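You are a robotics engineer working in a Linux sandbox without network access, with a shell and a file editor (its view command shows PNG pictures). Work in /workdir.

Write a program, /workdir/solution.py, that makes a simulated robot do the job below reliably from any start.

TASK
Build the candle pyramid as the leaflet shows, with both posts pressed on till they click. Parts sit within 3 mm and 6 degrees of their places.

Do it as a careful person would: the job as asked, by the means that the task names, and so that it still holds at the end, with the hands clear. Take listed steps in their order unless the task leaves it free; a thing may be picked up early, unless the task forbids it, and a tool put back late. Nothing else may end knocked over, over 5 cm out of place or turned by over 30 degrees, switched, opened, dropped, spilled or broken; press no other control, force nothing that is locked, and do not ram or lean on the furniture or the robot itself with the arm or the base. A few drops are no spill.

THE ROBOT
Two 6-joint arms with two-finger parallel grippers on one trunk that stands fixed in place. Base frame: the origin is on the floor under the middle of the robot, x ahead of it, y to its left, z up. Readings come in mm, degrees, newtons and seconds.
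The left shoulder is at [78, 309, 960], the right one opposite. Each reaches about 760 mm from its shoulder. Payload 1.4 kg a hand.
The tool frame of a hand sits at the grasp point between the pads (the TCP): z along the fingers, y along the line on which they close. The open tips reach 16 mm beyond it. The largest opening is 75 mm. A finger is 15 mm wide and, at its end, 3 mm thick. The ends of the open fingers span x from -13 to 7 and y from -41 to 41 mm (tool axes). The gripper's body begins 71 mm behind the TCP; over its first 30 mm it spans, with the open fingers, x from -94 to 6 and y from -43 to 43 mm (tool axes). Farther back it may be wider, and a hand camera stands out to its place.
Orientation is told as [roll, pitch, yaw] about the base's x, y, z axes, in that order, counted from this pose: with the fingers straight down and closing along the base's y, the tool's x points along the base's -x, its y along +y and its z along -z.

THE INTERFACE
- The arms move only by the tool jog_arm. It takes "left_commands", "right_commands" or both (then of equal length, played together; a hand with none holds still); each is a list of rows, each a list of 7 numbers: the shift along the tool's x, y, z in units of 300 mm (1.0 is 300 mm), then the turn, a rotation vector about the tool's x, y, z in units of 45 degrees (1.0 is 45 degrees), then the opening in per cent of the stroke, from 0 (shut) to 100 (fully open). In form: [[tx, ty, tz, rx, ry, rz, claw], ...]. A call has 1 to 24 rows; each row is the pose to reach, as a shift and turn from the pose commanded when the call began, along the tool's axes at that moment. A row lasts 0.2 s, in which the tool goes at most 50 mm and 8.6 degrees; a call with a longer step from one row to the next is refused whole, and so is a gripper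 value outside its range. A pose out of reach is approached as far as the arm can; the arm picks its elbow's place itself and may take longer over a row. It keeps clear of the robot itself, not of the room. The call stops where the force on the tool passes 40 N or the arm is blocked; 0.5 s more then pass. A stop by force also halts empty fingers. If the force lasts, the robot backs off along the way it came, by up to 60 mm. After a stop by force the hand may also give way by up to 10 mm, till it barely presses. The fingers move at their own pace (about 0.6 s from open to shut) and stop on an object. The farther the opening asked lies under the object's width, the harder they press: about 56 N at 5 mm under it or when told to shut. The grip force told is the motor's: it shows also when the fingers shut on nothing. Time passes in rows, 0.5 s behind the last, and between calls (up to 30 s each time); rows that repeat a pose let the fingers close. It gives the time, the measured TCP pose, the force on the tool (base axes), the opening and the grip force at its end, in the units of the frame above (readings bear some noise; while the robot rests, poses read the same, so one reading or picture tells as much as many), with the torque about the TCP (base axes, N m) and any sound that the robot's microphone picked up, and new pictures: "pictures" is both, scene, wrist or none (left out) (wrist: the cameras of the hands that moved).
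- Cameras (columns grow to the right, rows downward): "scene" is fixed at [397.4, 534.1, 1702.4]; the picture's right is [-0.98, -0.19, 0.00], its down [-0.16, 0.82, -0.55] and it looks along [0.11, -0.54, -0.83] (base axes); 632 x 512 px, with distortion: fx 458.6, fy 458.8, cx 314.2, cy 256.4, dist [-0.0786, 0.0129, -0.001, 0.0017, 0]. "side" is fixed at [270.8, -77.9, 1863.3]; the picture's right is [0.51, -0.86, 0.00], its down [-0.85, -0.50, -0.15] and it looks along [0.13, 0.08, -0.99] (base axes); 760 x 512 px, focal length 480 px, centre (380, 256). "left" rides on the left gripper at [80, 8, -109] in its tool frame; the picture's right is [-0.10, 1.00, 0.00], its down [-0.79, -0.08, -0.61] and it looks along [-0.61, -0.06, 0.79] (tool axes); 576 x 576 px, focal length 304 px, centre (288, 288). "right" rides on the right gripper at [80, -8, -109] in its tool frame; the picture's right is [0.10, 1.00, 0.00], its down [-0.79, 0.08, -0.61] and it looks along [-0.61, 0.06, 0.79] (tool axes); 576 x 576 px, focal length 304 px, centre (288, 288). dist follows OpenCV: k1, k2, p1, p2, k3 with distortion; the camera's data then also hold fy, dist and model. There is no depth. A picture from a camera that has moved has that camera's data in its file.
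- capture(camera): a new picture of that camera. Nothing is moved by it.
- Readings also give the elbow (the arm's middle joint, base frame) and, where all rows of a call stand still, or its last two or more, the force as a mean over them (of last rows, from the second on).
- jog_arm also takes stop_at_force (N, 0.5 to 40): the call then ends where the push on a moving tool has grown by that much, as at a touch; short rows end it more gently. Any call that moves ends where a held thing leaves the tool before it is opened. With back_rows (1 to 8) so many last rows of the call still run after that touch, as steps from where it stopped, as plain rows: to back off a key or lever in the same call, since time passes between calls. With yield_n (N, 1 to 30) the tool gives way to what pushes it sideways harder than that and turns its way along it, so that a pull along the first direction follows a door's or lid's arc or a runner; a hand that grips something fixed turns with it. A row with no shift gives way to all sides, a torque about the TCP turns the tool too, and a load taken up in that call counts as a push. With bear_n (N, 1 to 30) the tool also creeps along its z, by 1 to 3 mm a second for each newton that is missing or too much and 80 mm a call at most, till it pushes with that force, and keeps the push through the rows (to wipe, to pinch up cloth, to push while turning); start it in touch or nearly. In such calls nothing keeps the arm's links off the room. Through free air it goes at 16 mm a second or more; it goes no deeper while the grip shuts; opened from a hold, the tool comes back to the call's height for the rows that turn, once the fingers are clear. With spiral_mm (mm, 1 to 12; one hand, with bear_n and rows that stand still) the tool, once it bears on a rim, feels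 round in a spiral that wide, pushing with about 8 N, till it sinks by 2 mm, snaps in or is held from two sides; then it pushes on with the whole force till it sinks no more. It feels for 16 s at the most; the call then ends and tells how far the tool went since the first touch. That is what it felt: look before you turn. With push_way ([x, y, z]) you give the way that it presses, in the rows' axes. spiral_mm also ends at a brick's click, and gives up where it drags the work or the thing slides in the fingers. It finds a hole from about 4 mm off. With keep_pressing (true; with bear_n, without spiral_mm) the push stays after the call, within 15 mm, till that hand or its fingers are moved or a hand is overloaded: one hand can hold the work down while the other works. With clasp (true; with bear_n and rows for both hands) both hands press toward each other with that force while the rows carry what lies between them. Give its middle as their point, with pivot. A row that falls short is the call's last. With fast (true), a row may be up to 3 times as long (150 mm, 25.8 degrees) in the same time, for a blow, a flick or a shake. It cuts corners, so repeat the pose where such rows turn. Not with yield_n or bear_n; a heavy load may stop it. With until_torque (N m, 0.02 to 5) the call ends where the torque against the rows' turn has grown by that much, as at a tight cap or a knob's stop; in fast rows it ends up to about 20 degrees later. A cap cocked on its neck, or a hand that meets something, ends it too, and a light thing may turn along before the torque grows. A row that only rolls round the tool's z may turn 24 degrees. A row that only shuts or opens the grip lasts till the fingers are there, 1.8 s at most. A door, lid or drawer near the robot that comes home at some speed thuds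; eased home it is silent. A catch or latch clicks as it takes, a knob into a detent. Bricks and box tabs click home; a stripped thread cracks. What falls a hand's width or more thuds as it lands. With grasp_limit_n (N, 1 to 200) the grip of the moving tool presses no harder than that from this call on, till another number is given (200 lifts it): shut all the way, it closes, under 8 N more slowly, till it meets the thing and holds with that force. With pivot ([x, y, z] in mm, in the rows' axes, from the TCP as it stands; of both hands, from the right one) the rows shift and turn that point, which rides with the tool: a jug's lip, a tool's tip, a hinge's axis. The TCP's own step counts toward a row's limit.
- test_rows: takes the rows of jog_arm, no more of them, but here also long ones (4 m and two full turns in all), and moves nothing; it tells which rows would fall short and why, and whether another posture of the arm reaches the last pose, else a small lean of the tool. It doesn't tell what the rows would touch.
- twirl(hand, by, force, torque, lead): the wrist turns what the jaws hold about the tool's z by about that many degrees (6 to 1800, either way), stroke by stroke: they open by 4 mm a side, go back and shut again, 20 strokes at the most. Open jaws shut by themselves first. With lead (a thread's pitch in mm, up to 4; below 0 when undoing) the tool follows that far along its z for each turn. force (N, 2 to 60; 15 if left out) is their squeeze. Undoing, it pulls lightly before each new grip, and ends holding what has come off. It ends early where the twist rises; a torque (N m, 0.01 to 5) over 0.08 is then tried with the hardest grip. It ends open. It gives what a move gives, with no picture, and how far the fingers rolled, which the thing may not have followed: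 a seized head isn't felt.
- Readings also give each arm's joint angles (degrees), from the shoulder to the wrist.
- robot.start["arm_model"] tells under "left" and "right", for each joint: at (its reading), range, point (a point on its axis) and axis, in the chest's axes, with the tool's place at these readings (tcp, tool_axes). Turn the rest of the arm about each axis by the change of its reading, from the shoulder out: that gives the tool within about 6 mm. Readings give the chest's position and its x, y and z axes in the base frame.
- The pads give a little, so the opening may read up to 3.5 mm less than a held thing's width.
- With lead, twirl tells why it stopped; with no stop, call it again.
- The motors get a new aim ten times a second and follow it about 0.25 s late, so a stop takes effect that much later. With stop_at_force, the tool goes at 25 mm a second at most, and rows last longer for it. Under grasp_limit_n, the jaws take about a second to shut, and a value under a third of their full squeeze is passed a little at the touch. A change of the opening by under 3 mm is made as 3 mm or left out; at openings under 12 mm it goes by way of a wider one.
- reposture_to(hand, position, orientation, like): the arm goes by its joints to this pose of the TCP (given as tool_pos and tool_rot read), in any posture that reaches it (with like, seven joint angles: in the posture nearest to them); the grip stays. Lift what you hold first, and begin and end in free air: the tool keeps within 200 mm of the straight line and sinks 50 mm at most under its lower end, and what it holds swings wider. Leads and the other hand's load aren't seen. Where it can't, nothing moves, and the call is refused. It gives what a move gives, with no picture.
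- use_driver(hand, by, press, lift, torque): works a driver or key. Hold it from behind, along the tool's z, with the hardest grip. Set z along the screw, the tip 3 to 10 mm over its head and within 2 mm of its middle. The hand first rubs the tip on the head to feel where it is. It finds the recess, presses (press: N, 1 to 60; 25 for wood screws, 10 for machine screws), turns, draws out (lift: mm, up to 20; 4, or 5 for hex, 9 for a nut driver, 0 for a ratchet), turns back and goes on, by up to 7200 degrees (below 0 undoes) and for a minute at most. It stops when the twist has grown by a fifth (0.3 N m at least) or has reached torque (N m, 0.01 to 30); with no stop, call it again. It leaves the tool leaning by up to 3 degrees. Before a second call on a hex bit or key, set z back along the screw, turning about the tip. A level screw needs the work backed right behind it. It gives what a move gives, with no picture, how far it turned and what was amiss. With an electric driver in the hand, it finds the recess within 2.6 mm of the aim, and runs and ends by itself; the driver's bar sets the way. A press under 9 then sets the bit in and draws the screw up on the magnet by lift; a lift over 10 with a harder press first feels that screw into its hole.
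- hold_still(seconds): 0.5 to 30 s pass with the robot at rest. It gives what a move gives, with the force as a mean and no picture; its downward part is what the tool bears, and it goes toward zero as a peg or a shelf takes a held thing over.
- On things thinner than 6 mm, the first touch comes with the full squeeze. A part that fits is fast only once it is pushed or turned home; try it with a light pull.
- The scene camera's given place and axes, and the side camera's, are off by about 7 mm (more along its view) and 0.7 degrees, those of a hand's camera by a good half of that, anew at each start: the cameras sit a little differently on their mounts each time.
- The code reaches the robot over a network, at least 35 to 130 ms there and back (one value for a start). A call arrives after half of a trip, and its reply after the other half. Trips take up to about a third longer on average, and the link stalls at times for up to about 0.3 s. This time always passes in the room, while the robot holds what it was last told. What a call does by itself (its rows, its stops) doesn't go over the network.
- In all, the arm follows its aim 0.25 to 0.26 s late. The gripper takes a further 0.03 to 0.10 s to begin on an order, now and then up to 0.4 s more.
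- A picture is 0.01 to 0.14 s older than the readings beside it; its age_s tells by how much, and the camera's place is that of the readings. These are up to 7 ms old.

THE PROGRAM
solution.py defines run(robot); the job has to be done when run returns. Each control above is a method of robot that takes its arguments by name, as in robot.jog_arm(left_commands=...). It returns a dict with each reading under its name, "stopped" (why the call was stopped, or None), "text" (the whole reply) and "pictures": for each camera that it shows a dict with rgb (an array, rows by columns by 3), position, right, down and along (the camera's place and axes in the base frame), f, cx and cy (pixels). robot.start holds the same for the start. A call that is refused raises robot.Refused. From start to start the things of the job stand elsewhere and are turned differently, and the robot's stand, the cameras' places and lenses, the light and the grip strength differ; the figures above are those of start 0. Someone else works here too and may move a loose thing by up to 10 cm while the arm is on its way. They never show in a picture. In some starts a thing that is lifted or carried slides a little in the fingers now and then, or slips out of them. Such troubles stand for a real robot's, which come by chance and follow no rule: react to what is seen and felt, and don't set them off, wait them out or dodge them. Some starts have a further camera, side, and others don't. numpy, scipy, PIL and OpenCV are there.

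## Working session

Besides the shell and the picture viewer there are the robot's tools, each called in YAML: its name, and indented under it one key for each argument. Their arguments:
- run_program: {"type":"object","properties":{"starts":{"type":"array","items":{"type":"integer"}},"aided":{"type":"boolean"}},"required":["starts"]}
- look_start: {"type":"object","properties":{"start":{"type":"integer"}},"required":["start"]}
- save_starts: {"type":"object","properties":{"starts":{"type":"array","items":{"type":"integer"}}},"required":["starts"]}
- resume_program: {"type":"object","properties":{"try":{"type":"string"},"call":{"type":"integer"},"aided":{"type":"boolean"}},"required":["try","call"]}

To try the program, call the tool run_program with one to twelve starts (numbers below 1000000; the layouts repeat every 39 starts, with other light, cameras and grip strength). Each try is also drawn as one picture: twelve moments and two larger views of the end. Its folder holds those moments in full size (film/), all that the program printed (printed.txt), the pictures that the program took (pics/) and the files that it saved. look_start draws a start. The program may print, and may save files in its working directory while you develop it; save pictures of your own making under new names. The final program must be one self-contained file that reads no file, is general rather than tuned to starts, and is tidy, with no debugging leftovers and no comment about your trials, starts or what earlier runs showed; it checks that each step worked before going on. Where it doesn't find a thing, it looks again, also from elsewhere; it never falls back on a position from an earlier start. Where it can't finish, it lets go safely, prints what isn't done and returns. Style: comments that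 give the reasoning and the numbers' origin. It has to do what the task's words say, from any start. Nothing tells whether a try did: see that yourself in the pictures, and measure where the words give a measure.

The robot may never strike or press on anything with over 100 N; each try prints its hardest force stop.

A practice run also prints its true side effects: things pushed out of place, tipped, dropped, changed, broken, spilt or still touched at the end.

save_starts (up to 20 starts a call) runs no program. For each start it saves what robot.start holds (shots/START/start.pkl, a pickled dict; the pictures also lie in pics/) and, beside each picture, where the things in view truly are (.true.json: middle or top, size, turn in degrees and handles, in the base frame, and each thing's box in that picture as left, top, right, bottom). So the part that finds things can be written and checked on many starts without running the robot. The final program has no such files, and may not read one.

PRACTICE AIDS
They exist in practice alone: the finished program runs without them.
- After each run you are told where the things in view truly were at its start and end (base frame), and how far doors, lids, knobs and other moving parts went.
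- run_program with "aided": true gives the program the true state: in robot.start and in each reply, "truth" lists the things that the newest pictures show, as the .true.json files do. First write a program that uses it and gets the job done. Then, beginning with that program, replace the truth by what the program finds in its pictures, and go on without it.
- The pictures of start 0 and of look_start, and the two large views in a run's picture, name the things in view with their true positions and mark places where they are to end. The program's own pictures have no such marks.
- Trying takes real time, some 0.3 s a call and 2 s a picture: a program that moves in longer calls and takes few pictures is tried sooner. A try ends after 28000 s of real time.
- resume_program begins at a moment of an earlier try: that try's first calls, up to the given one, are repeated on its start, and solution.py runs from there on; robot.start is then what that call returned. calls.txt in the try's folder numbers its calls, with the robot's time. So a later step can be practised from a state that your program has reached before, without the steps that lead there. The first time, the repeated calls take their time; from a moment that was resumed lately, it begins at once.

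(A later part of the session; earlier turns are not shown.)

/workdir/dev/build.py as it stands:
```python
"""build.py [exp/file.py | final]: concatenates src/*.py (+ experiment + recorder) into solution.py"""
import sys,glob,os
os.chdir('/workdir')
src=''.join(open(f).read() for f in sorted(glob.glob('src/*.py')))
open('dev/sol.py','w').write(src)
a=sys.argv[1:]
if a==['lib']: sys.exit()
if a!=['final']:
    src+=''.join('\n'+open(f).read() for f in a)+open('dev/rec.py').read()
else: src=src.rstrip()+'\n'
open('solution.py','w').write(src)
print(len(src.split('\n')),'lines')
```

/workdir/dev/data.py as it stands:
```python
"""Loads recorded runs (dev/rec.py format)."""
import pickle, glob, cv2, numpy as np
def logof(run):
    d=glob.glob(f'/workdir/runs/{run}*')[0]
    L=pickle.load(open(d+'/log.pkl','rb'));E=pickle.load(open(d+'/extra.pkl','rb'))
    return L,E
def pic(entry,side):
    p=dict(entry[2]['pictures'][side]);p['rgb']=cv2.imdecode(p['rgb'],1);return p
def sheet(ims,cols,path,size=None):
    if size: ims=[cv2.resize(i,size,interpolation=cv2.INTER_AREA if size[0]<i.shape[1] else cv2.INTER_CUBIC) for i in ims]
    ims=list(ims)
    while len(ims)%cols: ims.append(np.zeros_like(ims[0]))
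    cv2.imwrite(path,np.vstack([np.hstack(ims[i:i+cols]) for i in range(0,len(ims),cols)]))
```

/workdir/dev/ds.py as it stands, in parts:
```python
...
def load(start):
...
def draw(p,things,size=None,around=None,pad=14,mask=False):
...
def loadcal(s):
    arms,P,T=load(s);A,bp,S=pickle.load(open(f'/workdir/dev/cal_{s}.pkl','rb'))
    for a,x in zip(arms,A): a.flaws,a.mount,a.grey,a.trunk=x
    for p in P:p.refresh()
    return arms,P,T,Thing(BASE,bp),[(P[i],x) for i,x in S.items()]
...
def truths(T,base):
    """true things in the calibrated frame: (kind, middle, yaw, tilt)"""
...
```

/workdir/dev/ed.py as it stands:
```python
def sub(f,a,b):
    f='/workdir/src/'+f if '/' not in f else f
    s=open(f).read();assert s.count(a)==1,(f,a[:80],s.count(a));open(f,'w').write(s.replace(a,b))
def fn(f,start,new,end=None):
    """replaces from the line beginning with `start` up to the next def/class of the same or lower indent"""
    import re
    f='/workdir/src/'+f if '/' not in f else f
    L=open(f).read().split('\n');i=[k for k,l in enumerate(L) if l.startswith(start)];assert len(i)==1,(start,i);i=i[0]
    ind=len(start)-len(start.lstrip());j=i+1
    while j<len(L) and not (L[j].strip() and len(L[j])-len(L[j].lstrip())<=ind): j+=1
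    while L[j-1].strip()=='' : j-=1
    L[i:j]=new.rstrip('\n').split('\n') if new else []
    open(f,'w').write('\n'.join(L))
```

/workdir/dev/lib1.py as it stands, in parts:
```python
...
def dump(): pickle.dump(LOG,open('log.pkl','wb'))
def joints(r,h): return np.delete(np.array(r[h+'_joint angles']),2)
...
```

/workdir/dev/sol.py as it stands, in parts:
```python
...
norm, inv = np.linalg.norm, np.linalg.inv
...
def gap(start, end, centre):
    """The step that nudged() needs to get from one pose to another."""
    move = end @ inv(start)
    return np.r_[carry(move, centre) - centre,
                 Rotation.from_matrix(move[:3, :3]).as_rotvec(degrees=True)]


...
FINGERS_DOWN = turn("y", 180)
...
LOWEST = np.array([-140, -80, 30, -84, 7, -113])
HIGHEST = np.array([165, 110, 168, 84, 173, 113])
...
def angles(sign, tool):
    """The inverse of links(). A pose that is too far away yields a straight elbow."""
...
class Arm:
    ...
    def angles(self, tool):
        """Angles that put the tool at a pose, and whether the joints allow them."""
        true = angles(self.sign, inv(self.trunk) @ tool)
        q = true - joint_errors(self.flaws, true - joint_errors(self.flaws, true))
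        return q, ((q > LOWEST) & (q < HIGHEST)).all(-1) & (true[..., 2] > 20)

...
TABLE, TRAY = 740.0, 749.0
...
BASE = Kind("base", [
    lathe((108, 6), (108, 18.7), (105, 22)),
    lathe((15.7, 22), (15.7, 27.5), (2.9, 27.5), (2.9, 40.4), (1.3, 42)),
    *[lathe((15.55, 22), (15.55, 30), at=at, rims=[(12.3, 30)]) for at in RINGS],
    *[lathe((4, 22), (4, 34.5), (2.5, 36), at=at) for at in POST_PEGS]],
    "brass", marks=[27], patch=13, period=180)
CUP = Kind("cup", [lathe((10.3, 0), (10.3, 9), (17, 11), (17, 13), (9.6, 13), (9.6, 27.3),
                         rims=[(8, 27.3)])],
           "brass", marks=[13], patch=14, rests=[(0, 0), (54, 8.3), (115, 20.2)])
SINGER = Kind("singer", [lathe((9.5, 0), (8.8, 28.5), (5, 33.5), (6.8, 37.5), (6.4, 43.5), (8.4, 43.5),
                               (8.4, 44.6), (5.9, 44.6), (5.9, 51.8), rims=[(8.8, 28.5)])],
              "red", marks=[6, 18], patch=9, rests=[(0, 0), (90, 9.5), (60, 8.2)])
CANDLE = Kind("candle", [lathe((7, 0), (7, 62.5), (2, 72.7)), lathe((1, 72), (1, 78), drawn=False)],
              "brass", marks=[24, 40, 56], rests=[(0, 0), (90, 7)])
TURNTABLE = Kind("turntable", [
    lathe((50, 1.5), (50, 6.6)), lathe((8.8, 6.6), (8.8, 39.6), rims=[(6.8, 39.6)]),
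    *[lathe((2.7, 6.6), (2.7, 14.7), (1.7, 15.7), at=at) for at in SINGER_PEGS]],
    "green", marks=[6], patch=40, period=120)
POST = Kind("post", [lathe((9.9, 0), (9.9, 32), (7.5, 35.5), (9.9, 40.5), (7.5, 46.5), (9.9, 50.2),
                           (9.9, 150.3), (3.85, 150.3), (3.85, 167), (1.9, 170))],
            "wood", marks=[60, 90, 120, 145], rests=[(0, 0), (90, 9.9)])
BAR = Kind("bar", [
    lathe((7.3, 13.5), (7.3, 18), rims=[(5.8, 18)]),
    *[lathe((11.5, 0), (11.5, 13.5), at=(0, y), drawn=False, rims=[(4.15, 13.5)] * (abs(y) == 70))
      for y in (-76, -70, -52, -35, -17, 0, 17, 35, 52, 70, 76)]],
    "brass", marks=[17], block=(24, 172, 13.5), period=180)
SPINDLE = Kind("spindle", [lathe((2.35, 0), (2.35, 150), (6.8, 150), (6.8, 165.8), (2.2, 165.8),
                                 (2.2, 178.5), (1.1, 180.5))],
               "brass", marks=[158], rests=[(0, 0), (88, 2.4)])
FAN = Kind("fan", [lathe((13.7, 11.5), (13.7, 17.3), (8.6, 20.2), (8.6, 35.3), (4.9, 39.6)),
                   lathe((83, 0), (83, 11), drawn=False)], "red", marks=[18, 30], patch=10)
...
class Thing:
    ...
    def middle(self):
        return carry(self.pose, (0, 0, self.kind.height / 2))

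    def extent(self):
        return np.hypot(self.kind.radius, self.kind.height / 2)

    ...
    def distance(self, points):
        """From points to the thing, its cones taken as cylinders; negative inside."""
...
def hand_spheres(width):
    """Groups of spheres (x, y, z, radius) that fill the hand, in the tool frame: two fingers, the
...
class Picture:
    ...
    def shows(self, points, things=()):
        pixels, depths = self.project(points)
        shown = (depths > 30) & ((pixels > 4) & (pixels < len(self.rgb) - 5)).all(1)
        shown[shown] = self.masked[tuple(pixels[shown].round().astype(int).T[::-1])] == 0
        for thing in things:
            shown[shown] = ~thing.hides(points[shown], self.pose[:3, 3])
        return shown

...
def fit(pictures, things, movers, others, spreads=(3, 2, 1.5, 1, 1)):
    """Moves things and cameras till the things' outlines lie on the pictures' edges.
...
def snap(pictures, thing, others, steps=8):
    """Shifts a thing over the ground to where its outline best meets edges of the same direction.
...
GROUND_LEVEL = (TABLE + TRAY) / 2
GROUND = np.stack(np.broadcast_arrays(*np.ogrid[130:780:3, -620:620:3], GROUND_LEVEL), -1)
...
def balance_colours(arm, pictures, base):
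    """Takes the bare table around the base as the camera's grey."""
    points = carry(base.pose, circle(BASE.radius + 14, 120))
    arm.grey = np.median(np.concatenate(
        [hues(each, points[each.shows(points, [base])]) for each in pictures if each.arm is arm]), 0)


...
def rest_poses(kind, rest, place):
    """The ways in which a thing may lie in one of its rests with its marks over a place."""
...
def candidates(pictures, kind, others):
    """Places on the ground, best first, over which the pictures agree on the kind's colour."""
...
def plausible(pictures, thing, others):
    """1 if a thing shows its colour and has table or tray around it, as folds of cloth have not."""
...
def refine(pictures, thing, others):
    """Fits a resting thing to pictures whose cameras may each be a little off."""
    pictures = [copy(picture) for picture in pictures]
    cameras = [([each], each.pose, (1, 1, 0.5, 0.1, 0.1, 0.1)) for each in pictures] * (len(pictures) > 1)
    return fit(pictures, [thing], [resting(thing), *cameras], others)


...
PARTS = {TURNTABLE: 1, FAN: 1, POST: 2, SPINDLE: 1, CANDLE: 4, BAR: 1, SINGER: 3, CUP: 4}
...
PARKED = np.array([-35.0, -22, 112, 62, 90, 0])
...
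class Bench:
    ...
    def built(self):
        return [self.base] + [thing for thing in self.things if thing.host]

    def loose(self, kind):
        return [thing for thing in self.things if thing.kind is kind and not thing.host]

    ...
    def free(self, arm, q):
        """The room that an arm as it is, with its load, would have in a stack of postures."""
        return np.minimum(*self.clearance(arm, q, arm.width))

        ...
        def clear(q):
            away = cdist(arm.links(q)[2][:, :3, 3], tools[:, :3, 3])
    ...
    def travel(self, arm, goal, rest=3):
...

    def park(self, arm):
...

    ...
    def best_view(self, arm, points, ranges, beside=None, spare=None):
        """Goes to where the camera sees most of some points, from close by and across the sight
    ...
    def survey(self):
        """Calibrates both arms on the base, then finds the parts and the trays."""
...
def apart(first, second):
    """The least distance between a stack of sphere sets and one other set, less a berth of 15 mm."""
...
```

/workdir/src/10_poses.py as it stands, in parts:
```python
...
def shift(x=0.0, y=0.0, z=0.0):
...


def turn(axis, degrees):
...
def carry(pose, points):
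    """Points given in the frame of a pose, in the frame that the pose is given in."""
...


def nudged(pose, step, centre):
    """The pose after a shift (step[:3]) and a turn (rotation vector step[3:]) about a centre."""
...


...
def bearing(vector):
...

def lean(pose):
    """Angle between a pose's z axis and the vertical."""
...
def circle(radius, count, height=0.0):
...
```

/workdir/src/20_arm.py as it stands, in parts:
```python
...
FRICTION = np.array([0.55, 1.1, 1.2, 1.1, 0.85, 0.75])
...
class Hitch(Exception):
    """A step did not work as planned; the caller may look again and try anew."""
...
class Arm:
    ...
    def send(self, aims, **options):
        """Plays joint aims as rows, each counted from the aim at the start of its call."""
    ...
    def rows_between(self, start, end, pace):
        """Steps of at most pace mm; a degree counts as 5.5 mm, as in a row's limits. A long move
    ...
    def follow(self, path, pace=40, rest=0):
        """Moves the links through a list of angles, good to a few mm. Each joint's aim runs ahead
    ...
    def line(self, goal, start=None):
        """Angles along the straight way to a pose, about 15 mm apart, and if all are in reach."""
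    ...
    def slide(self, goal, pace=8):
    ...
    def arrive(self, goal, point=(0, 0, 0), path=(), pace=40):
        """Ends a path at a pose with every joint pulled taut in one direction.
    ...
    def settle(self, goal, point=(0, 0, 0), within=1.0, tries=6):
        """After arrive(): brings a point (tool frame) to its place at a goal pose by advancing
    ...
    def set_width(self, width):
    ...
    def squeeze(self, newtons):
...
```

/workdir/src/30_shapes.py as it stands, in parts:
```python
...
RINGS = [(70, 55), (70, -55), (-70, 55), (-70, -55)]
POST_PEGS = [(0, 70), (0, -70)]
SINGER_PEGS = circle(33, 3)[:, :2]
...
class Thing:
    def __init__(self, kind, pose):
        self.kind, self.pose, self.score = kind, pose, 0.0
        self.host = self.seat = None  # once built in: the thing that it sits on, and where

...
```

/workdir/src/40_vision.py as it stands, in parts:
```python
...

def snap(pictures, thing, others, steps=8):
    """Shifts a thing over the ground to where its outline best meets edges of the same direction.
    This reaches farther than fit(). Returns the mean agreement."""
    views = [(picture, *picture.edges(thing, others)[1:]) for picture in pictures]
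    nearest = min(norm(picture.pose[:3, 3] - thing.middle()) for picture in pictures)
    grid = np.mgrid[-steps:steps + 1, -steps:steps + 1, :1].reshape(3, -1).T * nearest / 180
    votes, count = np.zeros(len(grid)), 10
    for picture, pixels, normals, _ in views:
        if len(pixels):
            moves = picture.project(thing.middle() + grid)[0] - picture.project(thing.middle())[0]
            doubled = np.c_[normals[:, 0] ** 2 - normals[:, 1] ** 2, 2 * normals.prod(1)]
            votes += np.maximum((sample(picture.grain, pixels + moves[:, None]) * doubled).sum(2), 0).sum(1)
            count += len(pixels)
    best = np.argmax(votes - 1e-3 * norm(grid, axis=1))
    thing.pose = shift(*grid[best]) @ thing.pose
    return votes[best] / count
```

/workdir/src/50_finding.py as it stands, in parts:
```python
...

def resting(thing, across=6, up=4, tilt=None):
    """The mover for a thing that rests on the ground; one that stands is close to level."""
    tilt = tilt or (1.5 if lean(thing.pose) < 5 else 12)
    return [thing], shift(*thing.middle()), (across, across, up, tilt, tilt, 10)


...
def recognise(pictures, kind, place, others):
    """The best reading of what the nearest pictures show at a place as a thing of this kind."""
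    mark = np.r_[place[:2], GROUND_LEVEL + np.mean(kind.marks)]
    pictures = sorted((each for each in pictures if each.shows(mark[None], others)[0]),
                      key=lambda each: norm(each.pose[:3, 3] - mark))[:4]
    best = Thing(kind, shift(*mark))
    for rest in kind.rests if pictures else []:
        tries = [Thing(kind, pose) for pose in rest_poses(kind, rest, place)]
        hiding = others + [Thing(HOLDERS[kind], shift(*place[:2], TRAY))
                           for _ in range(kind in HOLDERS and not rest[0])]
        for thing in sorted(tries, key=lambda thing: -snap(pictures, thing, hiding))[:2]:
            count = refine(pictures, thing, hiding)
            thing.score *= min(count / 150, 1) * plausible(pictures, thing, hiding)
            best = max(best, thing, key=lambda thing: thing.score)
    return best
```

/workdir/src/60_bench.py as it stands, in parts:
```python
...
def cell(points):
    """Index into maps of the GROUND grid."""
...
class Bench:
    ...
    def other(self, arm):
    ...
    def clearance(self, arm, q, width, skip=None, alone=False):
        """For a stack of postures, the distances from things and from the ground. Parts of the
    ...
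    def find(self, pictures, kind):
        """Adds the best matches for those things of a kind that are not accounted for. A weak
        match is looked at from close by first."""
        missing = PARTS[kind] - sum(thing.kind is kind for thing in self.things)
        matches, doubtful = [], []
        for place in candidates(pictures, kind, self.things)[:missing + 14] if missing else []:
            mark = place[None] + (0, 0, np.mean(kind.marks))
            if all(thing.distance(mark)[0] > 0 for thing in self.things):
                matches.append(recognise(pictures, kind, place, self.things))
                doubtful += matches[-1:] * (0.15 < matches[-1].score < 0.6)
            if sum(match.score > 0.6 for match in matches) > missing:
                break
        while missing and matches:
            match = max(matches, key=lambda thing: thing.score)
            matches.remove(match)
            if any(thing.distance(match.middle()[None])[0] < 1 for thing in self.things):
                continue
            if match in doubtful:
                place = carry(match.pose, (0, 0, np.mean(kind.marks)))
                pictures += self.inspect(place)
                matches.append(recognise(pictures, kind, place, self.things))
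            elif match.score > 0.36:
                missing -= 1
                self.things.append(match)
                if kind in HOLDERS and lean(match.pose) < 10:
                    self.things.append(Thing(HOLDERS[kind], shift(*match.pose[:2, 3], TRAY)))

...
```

```bash
cd /workdir/dev; python - <<'E'
from ed import *
sub('60_bench.py','''                doubtful += matches[-1:] * (0.15 < matches[-1].score < 0.6)
''','')
sub('60_bench.py','matches, doubtful = [], []','matches = []')
sub('60_bench.py','''        while missing and matches:
''','''        doubtful = [match for match in matches if 0.15 < match.score < 0.6]
        while missing and matches:
''')
E
cat > ../src/70_plan.py <<'E'


# --------------------------------------------------------------------------------------------
# Planning: which arm holds a thing how, and where it is put down on the way
# --------------------------------------------------------------------------------------------

# Per kind: the height of the grip on the axis, how far toward the fingertips that point lies, the
# thickness there, and a cost for the less secure grips.
GRIPS = {BASE: [(37, 10, 5.8, 0)],
         CUP: [(21, 10, 19.2, 0), (24, 10.5, 19.2, 0.3), (12, 8, 34, 1), (12, 11, 34, 1.5)],
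         TURNTABLE: [(29, 7, 17.6, 0)],
         SINGER: [(20, 8, 18.2, 0), (25, 9, 17.8, 0.3), (23, 12, 18, 0.6)],
         CANDLE: [(50, 7, 14, 0), (52, 12, 14, 1)],
         POST: [(130, 4, 19.8, 0), (105, 4, 19.8, 0.4), (130, 11, 19.8, 1)],
         BAR: [(8, 10, 24, 0), (10, 10, 24, 0.2), (12, 10, 24, 0.5)],
         SPINDLE: [(160, 10, 13.6, 0), (160, 12, 13.6, 0.6)],
         FAN: [(28, 9, 17.2, 0), (30.5, 10, 17.2, 0.3)]}
GAP = 6  # the least room between an open finger and the thing
HOVER = 20  # between the fingertips and a thing's top, or a thing and its seat, at the first look
EXTRA_MOVE = 5  # the cost of putting a thing down and taking it anew


class Holds:
    """The ways to hold a kind. A hold fixes the tool to the thing, but for a spin about the thing's
    axis, which is chosen anew at each place."""

    def __init__(self, kind):
        offsets = np.arange(-60, 61, 20) if kind is BAR else [0]
        pitches = np.arange(-148, 149, 4) if len(kind.rests) > 1 else np.arange(-40, 61, 4)
        height, beyond, width, cost, offset, pitch = np.transpose(
            [(*grip, offset, pitch) for grip in GRIPS[kind] for offset in offsets for pitch in pitches])
        tools = shift(offset, 0, height) @ turn("y", -pitch) @ FINGERS_DOWN @ shift(z=-beyond)
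        self.spins = turn("z", (90, 270) if kind is BAR else np.arange(0, 360, 12))
        self.tries = self.spins
        if kind is BAR:
            # Taken a little askew, the bar swings into line with the pads; that gains reach.
            self.tries = np.concatenate([self.spins @ shift(z=8) @ turn("z", yaw) @ turn("x", roll) @ shift(z=-8)
                                         for yaw in (0, -10, 10) for roll in (0, -6, 6, -12, 12)])
        thing, fits = Thing(kind, np.eye(4)), []
        for tool, thickness in zip(self.spins[0] @ tools, width):
            hand = np.concatenate(hand_spheres(thickness + 4))
            fits.append((thing.distance(carry(tool, hand[:, :3])) - hand[:, 3]).min() > 0.7)
        self.tools, self.widths, self.costs = tools[fits], width[fits], (cost + (offset / 60) ** 2)[fits]
        self.pads = beyond[fits]


HOLDS = {kind: Holds(kind) for kind in GRIPS}


def levelled(pose):
    """A round thing's pose, spun about its axis so that its y axis is level."""
    return shift(*pose[:3, 3]) @ turn("z", bearing(pose[:, 2])) @ turn("y", lean(pose))


def rise_over(thing, pose, tools):
    """How far above its grip the hand waits, so that the fingertips are over the thing's top."""
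    top = carry(pose, thing.kind.skin)[:, 2].max()
    return np.maximum(top - tools[..., 2, 3], 5) + 12 + HOVER


def efforts(bench, arm, thing, pose, depth=None, only=slice(None)):
    """Per hold, the cost of having it on a thing at a pose, and the tool pose that goes with it.
    depth is how far the thing is to be lowered into a seat; None means that it is to be taken."""
    holds = HOLDS[thing.kind]
    spins = holds.tries if depth is None else holds.spins
    tools = (pose if thing.kind.period else levelled(pose)) @ spins @ holds.tools[only, None]
    widths = np.broadcast_to(holds.widths[only, None], tools.shape[:2]) + 2 * GAP
    rises = np.maximum(rise_over(thing, pose, tools), (depth or 0) + HOVER)
    q, allowed = arm.angles(tools)
    high, reached = arm.angles(shift(z=rises) @ tools)
    allowed &= reached & (tools[..., 2, 2] < -0.4)
    # Near its joints' limits, and with the elbow nearly straight, an arm is hard to steer.
    slack = np.min([q - LOWEST, HIGHEST - q, high - LOWEST, HIGHEST - high], 0) / (8, 8, 25, 8, 20, 12)
    costs = 2 * (np.maximum(1 - slack, 0) ** 2).sum(-1) + ((q[..., 4] - 90) / 70) ** 2 + (q[..., 5] / 130) ** 2
    costs += ((lean(tools @ FINGERS_DOWN) - 10) / 40) ** 2
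    if thing.kind is BAR:
        costs += (Rotation.from_matrix(spins[:, :3, :3] @ np.tile(inv(holds.spins), (len(spins) // 2, 1, 1))[
            :, :3, :3]).magnitude() / 0.15) ** 2
    costs[~allowed] = np.inf
    for postures in (q, (q + high) / 2, high):
        for width in np.unique(widths):
            pick = np.isfinite(costs) & (widths == width)
            if pick.any():
                things, ground = bench.clearance(arm, postures[pick], width, thing, alone=True)
                costs[pick] += np.where((things < 2.5) | (ground < 0.5), np.inf, 3 * np.maximum(
                    1 - things / 14, 0) ** 2 + np.maximum(1 - ground / 4, 0) ** 2)
    best = np.arange(len(costs)), costs.argmin(1)
    return costs[best], tools[best]


def stops(bench, thing, rests):
    """Poses in which a thing could be put down: on bare, flat ground, well spread, near the robot."""
    needed = thing.kind.radius + 12 if rests == thing.kind.rests[:1] else thing.extent() + 12
    places = GROUND[::4, ::4][bench.room[::4, ::4] > needed] * (1, 1, 0)
    places[:, 2] = bench.floor[cell(places)]
    room = np.min([other.distance(places + (0, 0, height)) for other in bench.things if other is not thing
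                   for height in (5, 20)], 0) - thing.kind.radius
    merits = np.minimum(room, 60) - norm(abs(places[:, :2]) - (350, 200), axis=1) / 8
    poses = []
    while len(poses) < 150 and (room > 15).any():
        place = places[np.where(room > 15, merits, -np.inf).argmax()]
        room[norm(places - place, axis=1) < 45 + 12 * len(rests)] = 0
        for tilt, rise in rests:
            for yaw in range(0, 360, 45) if tilt else range(0, 180, 30) if thing.kind is BAR else [0]:
                pose = turn("z", yaw) @ turn("y", tilt)
                poses.append(shift(*place + (0, 0, rise) - carry(pose, (0, 0, thing.kind.height / 2)) * (1, 1, 0)) @ pose)
    return poses


def plan(bench, thing, goal, depth):
    """The first move of the cheapest way to get a thing to a goal pose, as (cost, arm, hold, stop).
    stop is None if the move ends at the goal. Stops are tried only if the direct way is poor."""
    def both(pose, depth):
        return np.array([efforts(bench, arm, thing, pose, depth)[0] for arm in bench.arms]
                        ) + HOLDS[thing.kind].costs / 2
    start, end = both(thing.pose, None) + thing.failures, both(goal, depth)
    poses, tables = [None], [end]
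    for rests in (None, thing.kind.rests[:1], thing.kind.rests[1:2]):
        for pose in stops(bench, thing, rests) if rests else []:
            poses.append(pose)
            tables.append(both(pose, 0))
        onward = np.r_[0, np.full(len(poses) - 1, np.inf)]
        for _ in range(3):
            arriving = (tables + onward[:, None, None]).min(0)
            onward[1:] = EXTRA_MOVE + (tables + arriving).min((1, 2))[1:]
        totals = start + tables + onward[:, None, None]
        if totals.min() < (7 if rests is None else 20) or not np.isfinite(start).any():
            break
    stop, side, hold = np.unravel_index(totals.argmin(), totals.shape)
    return totals.min(), bench.arms[side], hold, poses[stop]
E
python build.py lib;  (python c3.py 39 40 41 49 52 55 > c3a.txt 2>&1 &  python c3.py 57 61 64 75 76 > c3b.txt 2>&1; wait); cat c3a.txt c3b.txt | grep -v inspect; cat c3a.txt c3b.txt | grep -c inspect
```

```text
39 17 39 4 min score 0.66 singer tilt 89/90 dyaw -89; cup tilt 53/54 dyaw -97
40 16 41 3 min score 0.47 singer tilt 90/90 dyaw -90
41 17 30 3 min score 0.45 cup tilt 54/54 dyaw 97; cup tilt 30/23 dyaw -48
49 17 31 3 min score 0.39 turntable tilt 10/10 dyaw 1; cup tilt 54/54 dyaw -96; cup tilt 115/115 dyaw -96
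52 17 38 4 min score 0.54 cup tilt 114/115 dyaw -96
55 17 33 3 min score 0.43 
57 17 41 4 min score 0.50 singer tilt 86/90 dyaw -93; cup tilt 46/45 dyaw -14
61 17 35 3 min score 0.54 singer tilt 56/56 dyaw -124; cup tilt 47/47 dyaw -45
64 17 33 3 min score 0.50 cup tilt 117/0 dyaw -127; cup tilt 54/54 dyaw -161; FALSE cup 0.50 [226.12 489.76 759.75]
75 17 28 3 min score 0.49 singer tilt 89/90 dyaw 89; FALSE singer 0.49 [ 224.45 -234.22  770.53]; cup tilt 33/32 dyaw 78
76 17 33 3 min score 0.39 cup tilt 121/0 dyaw -52
68
```

```bash
cd /workdir/dev; cat > c5.py <<'E'
from ds import *
import sys,time,pickle
K={k.name:k for k in PARTS}
ims=[]
for s,kind,xy in ((76,CUP,(494,423)),(64,CUP,(231,502)),(64,CUP,(330,500)),(75,SINGER,(223,-249))):
    arms,P,T,base,S=loadcal(s);TT=truths(T,base)
    for a in arms: balance_colours(a,P,base)
    O=[base]+[Thing(K[n],p) for n,p in pickle.load(open(f'floor_{s}.pkl','rb'))[2] if n in K and K[n] is not kind]
    m=min((x for x in TT if x[0] is kind),key=lambda x:norm(x[1][:2]-xy))
    C=candidates(P,kind,O);i=norm(C[:,:2]-m[1][:2],axis=1).argmin();print(s,m[1],m[3],'cand',i,C[i])
    for place in (C[i],m[1]):
        mark=np.r_[place[:2],GROUND_LEVEL+np.mean(kind.marks)]
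        pics=sorted((e for e in P if e.shows(mark[None],O)[0]),key=lambda e:norm(e.pose[:3,3]-mark))[:4]
        o=[]
        for rest in kind.rests:
            tries=[Thing(kind,p) for p in rest_poses(kind,rest,place)]
            for t in sorted(tries,key=lambda t:-snap(pics,t,O))[:1]:
                sn=t.middle();n=refine(pics,t,O);o.append(f'{rest[0]}: {t.score:.2f} n{n} p{plausible(pics,t,O):.2f} l{lean(t.pose):.0f} snap{(sn-m[1]).round()} d{(t.middle()-m[1]).round()}')
                if rest[0]==0 and place is m[1]: ims+=[draw(p,[t],size=250,around=t,pad=12) for p in pics]
        print('  ',[int(norm(p.pose[:3,3]-mark)) for p in pics],' | '.join(o))
sheet(ims,8,'/workdir/v/x.png',(190,190))
E
python c5.py
```

```text
76 [493.91 423.27 753.  ] 0 cand 4 [487.  418.  744.5]
   [327, 385, 439, 496] 0: 0.39 n597 p1.00 l1 snap[-5. -7.  5.] d[-4. -6.  2.] | 54: 0.36 n558 p1.00 l47 snap[-11.  -2.   8.] d[-11.  -2.   5.] | 115: 0.39 n478 p1.00 l119 snap[-6. -1.  6.] d[-7.  0.  1.]
   [331, 389, 445, 503] 0: 0.40 n597 p1.00 l1 snap[-6. -7.  5.] d[-4. -6.  2.] | 54: 0.34 n617 p1.00 l59 snap[-7. -2.  8.] d[-7. -0.  6.] | 115: 0.39 n478 p1.00 l120 snap[-7. -2.  6.] d[-6.  0.  1.]
64 [230.77 502.35 756.  ] 46 cand 1 [229.  499.  744.5]
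   [340, 624, 702, 788] 0: 0.42 n626 p1.00 l0 snap[-4. -5.  2.] d[-4. -3. -1.] | 54: 0.44 n601 p1.00 l37 snap[-3. -0.  5.] d[-5. -1.  1.] | 115: 0.35 n489 p0.90 l109 snap[-6. -9.  3.] d[-5. -5. -1.]
   [341, 627, 705, 791] 0: 0.42 n626 p1.00 l0 snap[-4. -6.  2.] d[-4. -3. -1.] | 54: 0.44 n602 p1.00 l36 snap[-3. -0.  5.] d[-5. -1.  1.] | 115: 0.36 n498 p1.00 l102 snap[-4. -9.  3.] d[-6. -6.  0.]
64 [328.64 497.   753.  ] 0 cand 9 [313.  484.  744.5]
   [355, 609, 610, 699] 0: 0.57 n390 p1.00 l1 snap[-4.  1.  5.] d[-3.  2. -1.] | 54: 0.48 n372 p1.00 l53 snap[-6. -4.  8.] d[-5. -4.  4.] | 115: 0.41 n364 p1.00 l118 snap[-5. -1.  6.] d[-5. -0.  2.]
   [364, 659, 773] 0: 0.50 n308 p1.00 l1 snap[-4.  0.  5.] d[-4.  0.  0.] | 54: 0.53 n273 p1.00 l61 snap[-6. -0.  8.] d[-7. -1.  1.] | 115: 0.51 n224 p1.00 l114 snap[-4. -2.  6.] d[-7. -1.  3.]
75 [ 223.35 -248.99  766.  ] 0 cand 3 [ 223.  -239.   744.5]
   [339, 376, 660, 736] 0: 0.48 n670 p1.00 l0 snap[-0. 14.  4.] d[ 1. 14.  5.] | 90: 0.27 n688 p0.99 l91 snap[  8.  16. -12.] d[  8.  17. -12.] | 60: 0.34 n672 p1.00 l66 snap[-2. 11. -0.] d[-1. 11.  2.]
   [340, 372, 669, 745] 0: 0.49 n670 p1.00 l0 snap[ 0. 13.  4.] d[ 1. 14.  5.] | 90: 0.28 n682 p0.99 l90 snap[  8.   0. -12.] d[  8.  -0. -11.] | 60: 0.33 n682 p0.04 l70 snap[-7.  1. -0.] d[-8. -3.  4.]
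```

```bash
cd /workdir/dev; python - <<'E'
from ed import *
sub('40_vision.py','def snap(pictures, thing, others, steps=8):','def snap(pictures, thing, others, steps=8, levels=(0,)):')
sub('40_vision.py','''    grid = np.mgrid[-steps:steps + 1, -steps:steps + 1, :1].reshape(3, -1).T * nearest / 180
''','''    shifts = np.arange(-steps, steps + 1) * nearest / 180
    grid = np.stack(np.meshgrid(shifts, shifts, levels), -1).reshape(-1, 3)
''')
sub('50_finding.py','''        for thing in sorted(tries, key=lambda thing: -snap(pictures, thing, hiding))[:2]:
''','''        levels = TABLE - GROUND_LEVEL, TRAY - GROUND_LEVEL
        for thing in sorted(tries, key=lambda thing: -snap(pictures, thing, hiding, 7, levels))[:2]:
''')
sub('50_finding.py','def resting(thing, across=6, up=4, tilt=None):','def resting(thing, across=6, up=2, tilt=None):')
E
python build.py lib;  (python c3.py 39 40 41 49 52 55 > c3a.txt 2>&1 &  python c3.py 57 61 64 75 76 > c3b.txt 2>&1; wait); cat c3a.txt c3b.txt | grep -v inspect; cat c3a.txt c3b.txt | grep -c inspect
```

```text
39 17 43 4 min score 0.67 singer tilt 89/90 dyaw -89; cup tilt 53/54 dyaw -97
40 17 43 3 min score 0.51 singer tilt 90/90 dyaw -90; cup tilt 45/45 dyaw 15
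41 17 36 4 min score 0.51 cup tilt 54/54 dyaw 97; cup tilt 30/23 dyaw -52
49 17 48 3 min score 0.41 turntable tilt 10/10 dyaw 1; cup tilt 54/54 dyaw -96; cup tilt 115/115 dyaw -96
52 17 39 3 min score 0.54 cup tilt 114/115 dyaw -96
55 17 46 4 min score 0.38 
57 17 46 3 min score 0.45 singer tilt 89/90 dyaw -94; cup tilt 47/45 dyaw -14
61 17 38 3 min score 0.49 singer tilt 56/56 dyaw -124; cup tilt 47/47 dyaw -46
64 17 38 3 min score 0.54 cup tilt 44/46 dyaw 82; cup tilt 54/54 dyaw -161
75 17 42 3 min score 0.57 singer tilt 89/90 dyaw 89; cup tilt 39/32 dyaw 75
76 17 38 2 min score 0.43 cup tilt 120/0 dyaw -123
54
```

```bash
cd /workdir/dev; python - <<'E'
from ed import *
fn('20_arm.py','    def arrive(','''    def arrive(self, goal, point, drop):
        """Goes to drop mm above a pose, with every joint pulled taut in one direction.

        A joint that turns back has to cross its friction band, whose width is known only to some
        mm at the tool, while one that goes on follows within half a mm. The directions are those of
        a motion that leaves the point (tool frame) in place; so some mix of joints going on can
        move the point any way, at the price of a slight turn of the tool. The turn that the drop
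        will cause is allowed for beforehand."""
        rates = self.rates(self.angles(goal)[0], point)
        wishes = np.array([(a, 1, -1.5, 2, b, c) for a in (-0.6, 0.6) for b in (-1.5, 1.5)
                           for c in (-1, 1)])
        idle = wishes - wishes @ np.linalg.pinv(rates[:3]) @ rates[:3]
        idle = idle[np.argmax((idle / wishes).min(1))]
        self.way = np.sign(idle)
        idle = self.way * np.maximum(abs(idle) * 0.6, 0.5 * FRICTION)
        drift = rates[3:] @ self.advance(rates, np.array([0, 0, -drop, 0, 0, 0]))
        start = nudged(goal, np.r_[0, 0, drop, -drift], carry(goal, point))
        *path, q = self.line(start)
        self.follow([*path, q - 2.2 * idle], 12, rest=2)
        self.follow([q - 0.8 * idle], rest=2)
        self.settle(start, point, 1.5, 2)

    def advance(self, rates, step):
        """The mix of joints going on that comes nearest to a step; the place counts most."""
        weights = np.array([1, 1, 0.8, 0.4, 0.4, 0.7])
        return self.way * nnls(np.r_[weights[:, None] * rates * self.way, 0.3 * np.eye(6)],
                               np.r_[weights * step, np.zeros(6)])[0]
''')
fn('20_arm.py','    def settle(','''    def settle(self, goal, point, within=1.0, tries=6, span=0):
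        """After arrive(): brings a point (tool frame) to its place at a goal pose by advancing
        joints. Returns whether it got within so many mm; a turn counts as its swing at span."""
        for left in range(tries, -1, -1):
            error = gap(self.tool, goal, carry(self.tool, point))
            if norm([*error[:2], span * np.radians(error[5])]) < within and abs(error[2]) < 1.5 * within:
                return True
            if left:
                step = self.advance(self.rates(self.q, point), error)
                self.send(self.rows_between(self.aim, self.aim + step, 4))
        return False
''')
fn('20_arm.py','    def line(','''    def line(self, goal):
        """Angles along the straight way to a pose, about 15 mm apart."""
        start = self.tool
        step = gap(start, goal, start[:3, 3])
        count = 1 + int(max(norm(step[:3]) / 15, norm(step[3:]) / 6))
        q = self.angles(np.array([nudged(start, step * part, start[:3, 3])
                                  for part in np.arange(1, count + 1) / count]))[0]
        # The planned limits leave a reserve, of which a correction may use a part.
        if (q < LOWEST - 3).any() or (q > HIGHEST + 3).any():
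            raise Hitch(f"the {self.side} arm cannot reach along a line")
        return q
''')
fn('20_arm.py','    def slide(','''    def slide(self, goal, pace=10):
        self.follow(self.line(goal), pace)

    def relax(self):
        """Takes the strain off whatever the hand is holding."""
        self.send(self.rows_between(self.aim, self.q + np.clip(self.aim - self.q, -0.6 * FRICTION, 0.6 * FRICTION), 25))
''')
E
cat > ../src/80_job.py <<'E'


# --------------------------------------------------------------------------------------------
# Handling the parts
# --------------------------------------------------------------------------------------------

# The leaflet's steps: each part, what it sits on, where on that, and how deep it goes in.
STEPS = [(CUP, BASE, [(*ring, 22) for ring in RINGS], 8),
         (TURNTABLE, BASE, [(0, 0, 26)], 16),
         (SINGER, TURNTABLE, [(*peg, 6.6) for peg in SINGER_PEGS], 9),
         (CANDLE, CUP, [(0, 0, 13)], 14),
         (POST, BASE, [(*peg, 22) for peg in POST_PEGS], 14),
         (BAR, BASE, [(0, 0, 172.3)], 19.7),
         (SPINDLE, BASE, [(0, 0, 42)], 148),
         (FAN, SPINDLE, [(0, 0, 155)], 14)]
SQUEEZE = {CANDLE: 18, POST: 200}  # newtons; wax is soft, and a post is pressed on by friction


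class Builder(Bench):
    def locate(self, thing, pictures, across):
        """Fits a loose thing to close pictures. Returns whether it is where it was thought to be."""
        trial = Thing(thing.kind, thing.pose)
        others = [other for other in self.things if other is not thing]
        if across > 3:
            snap(pictures, trial, others, 6)
        fit(pictures, [trial], [resting(trial, across, 1.2, 0.5 if lean(trial.pose) < 4 else 4)], others)
        thing.score = trial.score
        if trial.score > 0.33:
            thing.pose = trial.pose
        return trial.score > 0.33

    def grasp(self, arm, thing, hold):
        """Closes the fingers on a thing. Returns how far the hand has to rise to be clear."""
        holds = HOLDS[thing.kind]
        width, point = holds.widths[hold], (0, 0, holds.pads[hold])
        tool = efforts(self, arm, thing, thing.pose, only=[hold])[1][0]
        relative, rise = inv(thing.pose) @ tool, rise_over(thing, thing.pose, tool)
        q = arm.angles(tool)[0][None]
        # Open as wide as the neighbours allow, and beyond the least gap only while they stay as far off.
        arm.set_width(width + 2 * max(spare for spare in (GAP, 9, 13) if spare == GAP or self.clearance(
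            arm, q, width + 2 * spare, thing)[0][0] > spare - 3))
        self.travel(arm, arm.angles(shift(z=rise) @ tool)[0])
        if not self.locate(thing, [self.look(arm)], 5):
            raise Lost(thing)
        arm.arrive(thing.pose @ relative, point, 7)
        if not self.locate(thing, [self.look(arm)], 2):
            raise Lost(thing)
        arm.settle(thing.pose @ relative, point)
        arm.squeeze(SQUEEZE.get(thing.kind, 35))
        # The pads centre the thing and square it up.
        grip = inv(arm.tool) @ thing.pose
        middle = carry(grip @ relative, point)
        across = grip[:3, 0] * np.sign(grip[1, 0]) if thing.kind is BAR else (0, 1, 0) - grip[1, 2] * grip[:3, 2]
        arm.grip = nudged(grip, np.r_[0, -middle[1], 0, np.degrees(np.cross(across, (0, 1, 0)))], middle)
        if not width - 5.5 < arm.width < width + 2:
            raise Hitch(f"the fingers closed to {arm.width:.0f} mm on the {thing.kind.name}")
        return rise

    def take(self, arm, thing, hold):
        rise = self.grasp(arm, thing, hold)
        arm.load = thing
        arm.slide(shift(z=rise) @ arm.tool)

    def release(self, arm, hold):
        """Lets go and rises clear."""
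        thing, width = arm.load, HOLDS[arm.load.kind].widths[hold]
        thing.pose, arm.load = arm.tool @ arm.grip, None
        arm.set_width(width + 2 * GAP)
        arm.slide(shift(z=rise_over(thing, thing.pose, arm.tool)) @ arm.tool)

    def in_hand(self, arm):
        """The mover for a held thing: it may slide along the pads and swing between them."""
        return [arm.load], arm.tool @ shift(z=8), (2.5, 0.5, 2.5, 1, 5, 1)

    def track(self, pictures, parts, arm=None):
        """Fits the pyramid, some of its parts and what an arm holds to pictures from both hands.
        All ends up relative to the first camera, so the arms' own errors drop out."""
        def movers():
            return [(self.built(), self.base.pose, (3, 3, 2, 0.4, 0.4, 1.5))] + [
                ([each], each.pose, (2, 2, 2, 0.3, 0.3, 0.3)) for each in pictures[1:]]
        fit(pictures, [self.base, *parts], movers(), self.things, (5, 3, 2))
        plays = [([part] + [thing for thing in self.things if thing.host is part], part.pose,
                  (0.6, 0.6, 0.5, 0.7, 0.7, 4)) for part in parts]
        held = [arm.load] if arm else []
        fit(pictures, [self.base, *parts, *held], movers() + plays + [self.in_hand(arm) for _ in held],
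            self.things, (4, 3, 2, 1.5, 1, 1))
        if arm:
            arm.grip = inv(arm.tool) @ arm.load.pose

    def over(self, arm, hold, pose, depth):
        """Carries the load to above a pose. Returns its spin about the pose's axis."""
        thing = arm.load
        cost, tool = efforts(self, arm, thing, pose, depth, [hold])
        if not np.isfinite(cost[0]):
            raise Hitch(f"the {thing.kind.name}'s place is blocked")
        spin = turn("z", bearing((inv(pose) @ tool[0] @ arm.grip)[:, 1]) - 90)
        if thing.kind is BAR:
            spin = turn("z", 180 * (spin[0, 0] < 0))
        self.travel(arm, arm.angles(shift(z=depth + HOVER) @ tool[0])[0])
        return spin

    def put_down(self, arm, hold, pose):
        """Sets the load on the ground and finds how it has come to rest."""
        thing = arm.load
        pose = pose @ self.over(arm, hold, pose, 0)
        fit([self.look(arm)], [thing], [self.in_hand(arm)], self.things, (4, 3, 2, 1.5, 1, 1))
        arm.grip = inv(arm.tool) @ thing.pose
        point = carry(arm.grip, (0, 0, 0 if lean(pose) < 5 else thing.kind.height / 2))
        arm.arrive(pose @ inv(arm.grip), point, 7)
        arm.settle(shift(z=-1) @ pose @ inv(arm.grip), point, tries=3)
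        self.release(arm, hold)
        if not self.locate(thing, [self.look(arm)], 5):
            raise Lost(thing)

    def seat(self, arm, hold, host, place, depth):
        """Puts the load into its seat while the other hand's camera watches from the side."""
        thing, watcher = arm.load, self.other(arm)
        parts = [host] if host is not self.base else []
        spin = self.over(arm, hold, host.pose @ shift(*place), depth)

        def goal(height):
            return host.pose @ shift(*place) @ shift(z=height) @ spin @ inv(arm.grip)

        def look():
            self.track([self.look(arm), self.look(watcher)], parts, arm)
            return carry(arm.grip, (0, 0, 0))
        mouth = carry(host.pose @ shift(*place), np.r_[circle(13, 8, depth + 2), circle(16, 8, depth + 20)])
        self.best_view(watcher, mouth, (220, 260, 310, 370), (arm.tool @ arm.mount)[:3, 3],
                       arm.angles(goal(0))[0])
        point = look()
        arm.arrive(goal(0.6 * depth), point, 0.4 * depth + 7)
        for _ in range(3):
            point = look()
            error = gap(arm.tool, goal(depth + 7), carry(arm.tool, point))
            trace("error", error, self.base.score, thing.score)
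            if norm(error[:2]) < 2:
                break
            arm.settle(shift(*error[:3]) @ arm.tool, point)
        arm.settle(goal(depth + 1.5), point, 0.6)
        trace("mouth", gap(arm.tool, goal(depth + 1.5), carry(arm.tool, point)))
        arm.settle(goal(-1.5), point, tries=3)
        trace("seat", gap(arm.tool, goal(0), carry(arm.tool, point)), arm.text[:0])
        arm.relax()
        self.release(arm, hold)
        pictures = [self.look(arm), self.look(watcher)]
        self.track(pictures, parts)
        fit(pictures, [thing], [([thing], thing.pose, (3, 3, 3, 5, 5, 5))], self.things)
        offset = inv(host.pose @ shift(*place)) @ thing.pose
        trace("result", offset[:3, 3], lean(offset), thing.score)
        thing.host, thing.seat = host, place

    def drag(self, arm, hold, way):
        """Pulls the base over the table by its pin."""
        rise = self.grasp(arm, self.base, hold)
        goal, start = shift(*way) @ arm.tool, arm.tool
        for _ in range(4 + int(norm(way) / 15)):
            left = goal[:3, 3] - arm.tool[:3, 3]
            along = left @ way / norm(way)
            trace("drag", left, arm.force)
            if along < 5:
                break
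            arm.slide(shift(*-way / norm(way) * max(along - 25, 0)) @ goal, 8)
        arm.relax()
        moved = shift(*(arm.tool - start)[:2, 3])
        for thing in self.built():
            thing.pose = moved @ thing.pose
        arm.set_width(30)
        arm.slide(shift(z=rise) @ arm.tool)


class Lost(Hitch):
    """A thing is not where it was thought to be."""

    def __init__(self, thing):
        super().__init__(f"a {thing.kind.name} is not where it was")
        self.thing = thing
E
cat >> rec.py <<'E'

def trace(*a):
    print(*[np.round(x, 2 if np.ndim(x) == 0 else 1) if isinstance(x, (float, np.ndarray)) else x for x in a])
def snapshot(b):
    return copy_state(b)
def save_state(b, name='state.pkl'):
    idx = {id(t): i for i, t in enumerate(b.things)}
    _pickle.dump(dict(arms=[{k: v for k, v in vars(a).items() if k not in ('robot', 'load')} for a in b.arms],
        loads=[idx.get(id(a.load)) for a in b.arms], floor=b.floor, room=b.room, call=len(b.robot.log) - 1,
        things=[(t.kind.name, t.kind.height, t.pose, t.score, idx.get(id(t.host)), t.seat) for t in b.things]), open(name, 'wb'))
E
python - <<'E'
from ed import *
sub('/workdir/dev/rec.py','''def snapshot(b):
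    return copy_state(b)
''','')
sub('30_shapes.py','''        self.host = self.seat''','''        self.failures = 0  # grows, per arm and hold, with each try at it that goes wrong
        self.host = self.seat''')
E
cat > ../exp/e5.py <<'E'
def run(robot):
    b=Builder(robot);b.survey();save_state(b,'s0.pkl')
    print([(t.kind.name[:4],round(t.score,2),round(lean(t.pose))) for t in b.things if t.kind in PARTS],len(robot.log))
    # cups nearest the lane first
    for place in STEPS[0][2]:
        opts=[(plan(b,t,b.base.pose@shift(*place),8),t) for t in b.loose(CUP) if abs(t.pose[1,3])<120]
        trace(place,[o[0][0] for o in opts])
    seats=sorted(STEPS[0][2],key=lambda p:carry(b.base.pose,p)[0])[:2]
    for place in seats:
        for _ in range(3):
            (cost,arm,hold,stop),t=min(((plan(b,t,b.base.pose@shift(*place),8),t) for t in b.loose(CUP) if abs(t.pose[1,3])<120),key=lambda o:o[0][0])
            trace('plan',cost,arm.side,hold,t.middle(),lean(t.pose),None if stop is None else stop[:3,3],len(robot.log))
            b.park(b.other(arm));b.take(arm,t,hold);trace('took',arm.width,t.score)
            if stop is None: b.seat(arm,hold,b.base,place,8);break
            b.put_down(arm,hold,stop)
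    save_state(b,'s1.pkl')
    c=np.array([efforts(b,a,b.base,b.base.pose)[0] for a in b.arms]);side,hold=np.unravel_index(c.argmin(),c.shape)
    arm=b.arms[side];b.park(b.other(arm));trace('drag',c.min(),arm.side,len(robot.log))
    b.drag(arm,hold,np.array([-80.,0,0]));b.look(arm);b.park(arm)
E
cd ..; python dev/build.py exp/e5.py; cd dev; cat > c6.py <<'E'
from ds import *
import time,pickle
K={k.name:k for k in [*PARTS,BASE]}
def bench(s):
    arms,P,T,base,S=loadcal(s);B=Builder.__new__(Builder);B.arms=arms;B.base=base
    B.floor,B.room,th=pickle.load(open(f'floor_{s}.pkl','rb'))
    B.things=[base]+[Thing(K[n],p) for n,p in th[1:] if n in K]
    for a in arms: a.q=PARKED.copy();a.width=30
    return B
if __name__=='__main__':
    B=bench(39);print({k.name:len(h.tools) for k,h in HOLDS.items()})
    print(B.arms[0].tool.round(1),B.free(B.arms[0],PARKED[None]))
    for place in STEPS[0][2]:
        for t in B.loose(CUP):
            t0=time.time();c,a,h,st=plan(B,t,B.base.pose@shift(*place),8);print(place,t.middle().round(),round(c,1),a.side,h,None if st is None else st[:3,3].round(),round(time.time()-t0,1))
E
python c6.py
```

```text
1448 lines
{'base': 23, 'cup': 200, 'turntable': 26, 'singer': 225, 'candle': 150, 'post': 203, 'bar': 530, 'spindle': 133, 'fan': 26}
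[[  -0.8   -0.5    0.4  249.5]
 [  -0.5    0.8    0.3  439. ]
 [  -0.5    0.1   -0.9 1030.7]
 [   0.     0.     0.     1. ]] [50.]
(70, 55, 22) [426.  91. 757.] 1.7 left 32 None 0.3
(70, 55, 22) [419. 256. 763.] 2.4 left 32 None 0.4
(70, 55, 22) [403.   7. 754.] 2.3 left 32 None 0.5
(70, 55, 22) [410. 331. 762.] 2.5 left 32 None 0.4
(70, -55, 22) [426.  91. 757.] 3.0 right 31 None 0.3
(70, -55, 22) [419. 256. 763.] 2.7 right 33 None 0.4
(70, -55, 22) [403.   7. 754.] 1.8 right 30 None 0.5
(70, -55, 22) [410. 331. 762.] 5.1 left 34 None 0.3
(-70, 55, 22) [426.  91. 757.] 1.4 left 29 None 0.5
(-70, 55, 22) [419. 256. 763.] 0.7 left 25 None 0.6
(-70, 55, 22) [403.   7. 754.] 0.7 left 25 None 0.7
(-70, 55, 22) [410. 331. 762.] 0.7 left 25 None 0.6
(-70, -55, 22) [426.  91. 757.] 1.4 left 29 None 0.5
(-70, -55, 22) [419. 256. 763.] 1.4 left 28 None 0.6
(-70, -55, 22) [403.   7. 754.] 0.6 right 24 None 0.8
(-70, -55, 22) [410. 331. 762.] 1.4 left 29 None 0.6
```

run_program:
  starts: [0]
  aided: true

```text
start 0: the program ran to its end; ended at 172 s after 77 calls; force stops 0; side effects: py cup2 is still touched; picture: runs/017_start0/film.png
truly, at the start (base frame, mm): pyramid base middle [576.0, -29.0, 761.0], turned -90.0 degrees; brass candle cup middle [415.0, 330.0, 762.0], turned 87.0 degrees; pyramid candle middle [495.0, 315.0, 786.0], turned -90.0 degrees; brass candle cup middle [425.0, 255.0, 762.0], turned -90.0 degrees; pyramid candle middle [495.0, 255.0, 786.0], turned -90.0 degrees; brass candle cup middle [411.0, 6.0, 753.0], turned 128.0 degrees; pyramid candle middle [495.0, 195.0, 786.0], turned -90.0 degrees; brass candle cup middle [433.0, 91.0, 756.0], turned 3.0 degrees; pyramid candle middle [495.0, 135.0, 786.0], turned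 -90.0 degrees; turntable middle [452.0, -247.0, 769.0], turned -90.0 degrees; carol singer middle [558.0, -393.0, 775.0], turned 170.0 degrees; carol singer middle [392.0, -391.0, 775.0], turned -7.0 degrees; carol singer middle [448.0, -474.0, 749.0], turned 0.0 degrees; cross bar middle [565.0, -249.0, 758.0], turned -98.0 degrees; spindle middle [650.0, -386.0, 839.0], turned -90.0 degrees; fan wheel middle [620.0, 225.0, 768.0], turned -90.0 degrees
truly, at the end (base frame, mm): pyramid base middle [576.0, -29.0, 761.0], turned -90.0 degrees; brass candle cup middle [415.0, 330.0, 762.0], turned 87.0 degrees; pyramid candle middle [495.0, 315.0, 786.0], turned -90.0 degrees; brass candle cup middle [425.0, 255.0, 762.0], turned -90.0 degrees; pyramid candle middle [495.0, 255.0, 786.0], turned -90.0 degrees; brass candle cup middle [409.0, 3.0, 782.0], turned 128.0 degrees; pyramid candle middle [495.0, 195.0, 786.0], turned -90.0 degrees; brass candle cup middle [433.0, 91.0, 756.0], turned 3.0 degrees; pyramid candle middle [495.0, 135.0, 786.0], turned -90.0 degrees; turntable middle [452.0, -247.0, 769.0], turned -90.0 degrees; carol singer middle [558.0, -393.0, 775.0], turned 170.0 degrees; carol singer middle [392.0, -391.0, 775.0], turned -7.0 degrees; carol singer middle [448.0, -474.0, 749.0], turned 0.0 degrees; cross bar middle [565.0, -249.0, 758.0], turned -98.0 degrees; spindle middle [650.0, -386.0, 839.0], turned -90.0 degrees; fan wheel middle [620.0, 225.0, 768.0], turned -90.0 degrees
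[('turn', np.float64(0.78), 0), ('fan', np.float64(0.74), 0), ('post', np.float64(0.75), 0), ('post', np.float64(0.71), 0), ('spin', np.float64(0.69), 1), ('cand', np.float64(0.67), 0), ('cand', np.float64(0.66), 1), ('cand', np.float64(0.65), 0), ('cand', np.float64(0.63), 0), ('bar', np.float64(0.78), 1), ('sing', np.float64(0.79), 0), ('sing', np.float64(0.71), 0), ('sing', np.float64(0.64), 88), ('cup', np.float64(0.67), 1), ('cup', np.float64(0.64), 54), ('cup', np.float64(0.64), 1), ('cup', np.float64(0.64), 1)] 64
(70, 55, 22) [np.float64(1.7401463472352638), np.float64(2.3523632185337027)]
(70, -55, 22) [np.float64(3.2977269885988063), np.float64(1.8046958753769982)]
(-70, 55, 22) [np.float64(1.388623450545714), np.float64(0.7145585106563661)]
(-70, -55, 22) [np.float64(1.3858223039978106), np.float64(0.6078967975447623)]
plan 0.61 right 24 [403.6   4.7 753.1] 0.73 None 64
took 18.4 0.49
Traceback (most recent call last):
  File "solution.py", line 1435, in run
    try: _run(r)
         ~~~~^^^
  File "solution.py", line 1404, in run
    if stop is None: b.seat(arm,hold,b.base,place,8);break
                     ~~~~~~^^^^^^^^^^^^^^^^^^^^^^^^^
  File "solution.py", line 1332, in seat
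    spin = self.over(arm, hold, host.pose @ shift(*place), depth)
  File "solution.py", line 1308, in over
    raise Hitch(f"the {thing.kind.name}'s place is blocked")
<run_path>.Hitch: the cup's place is blocked

calls 78 pics 30 real 225 cpu 73
```

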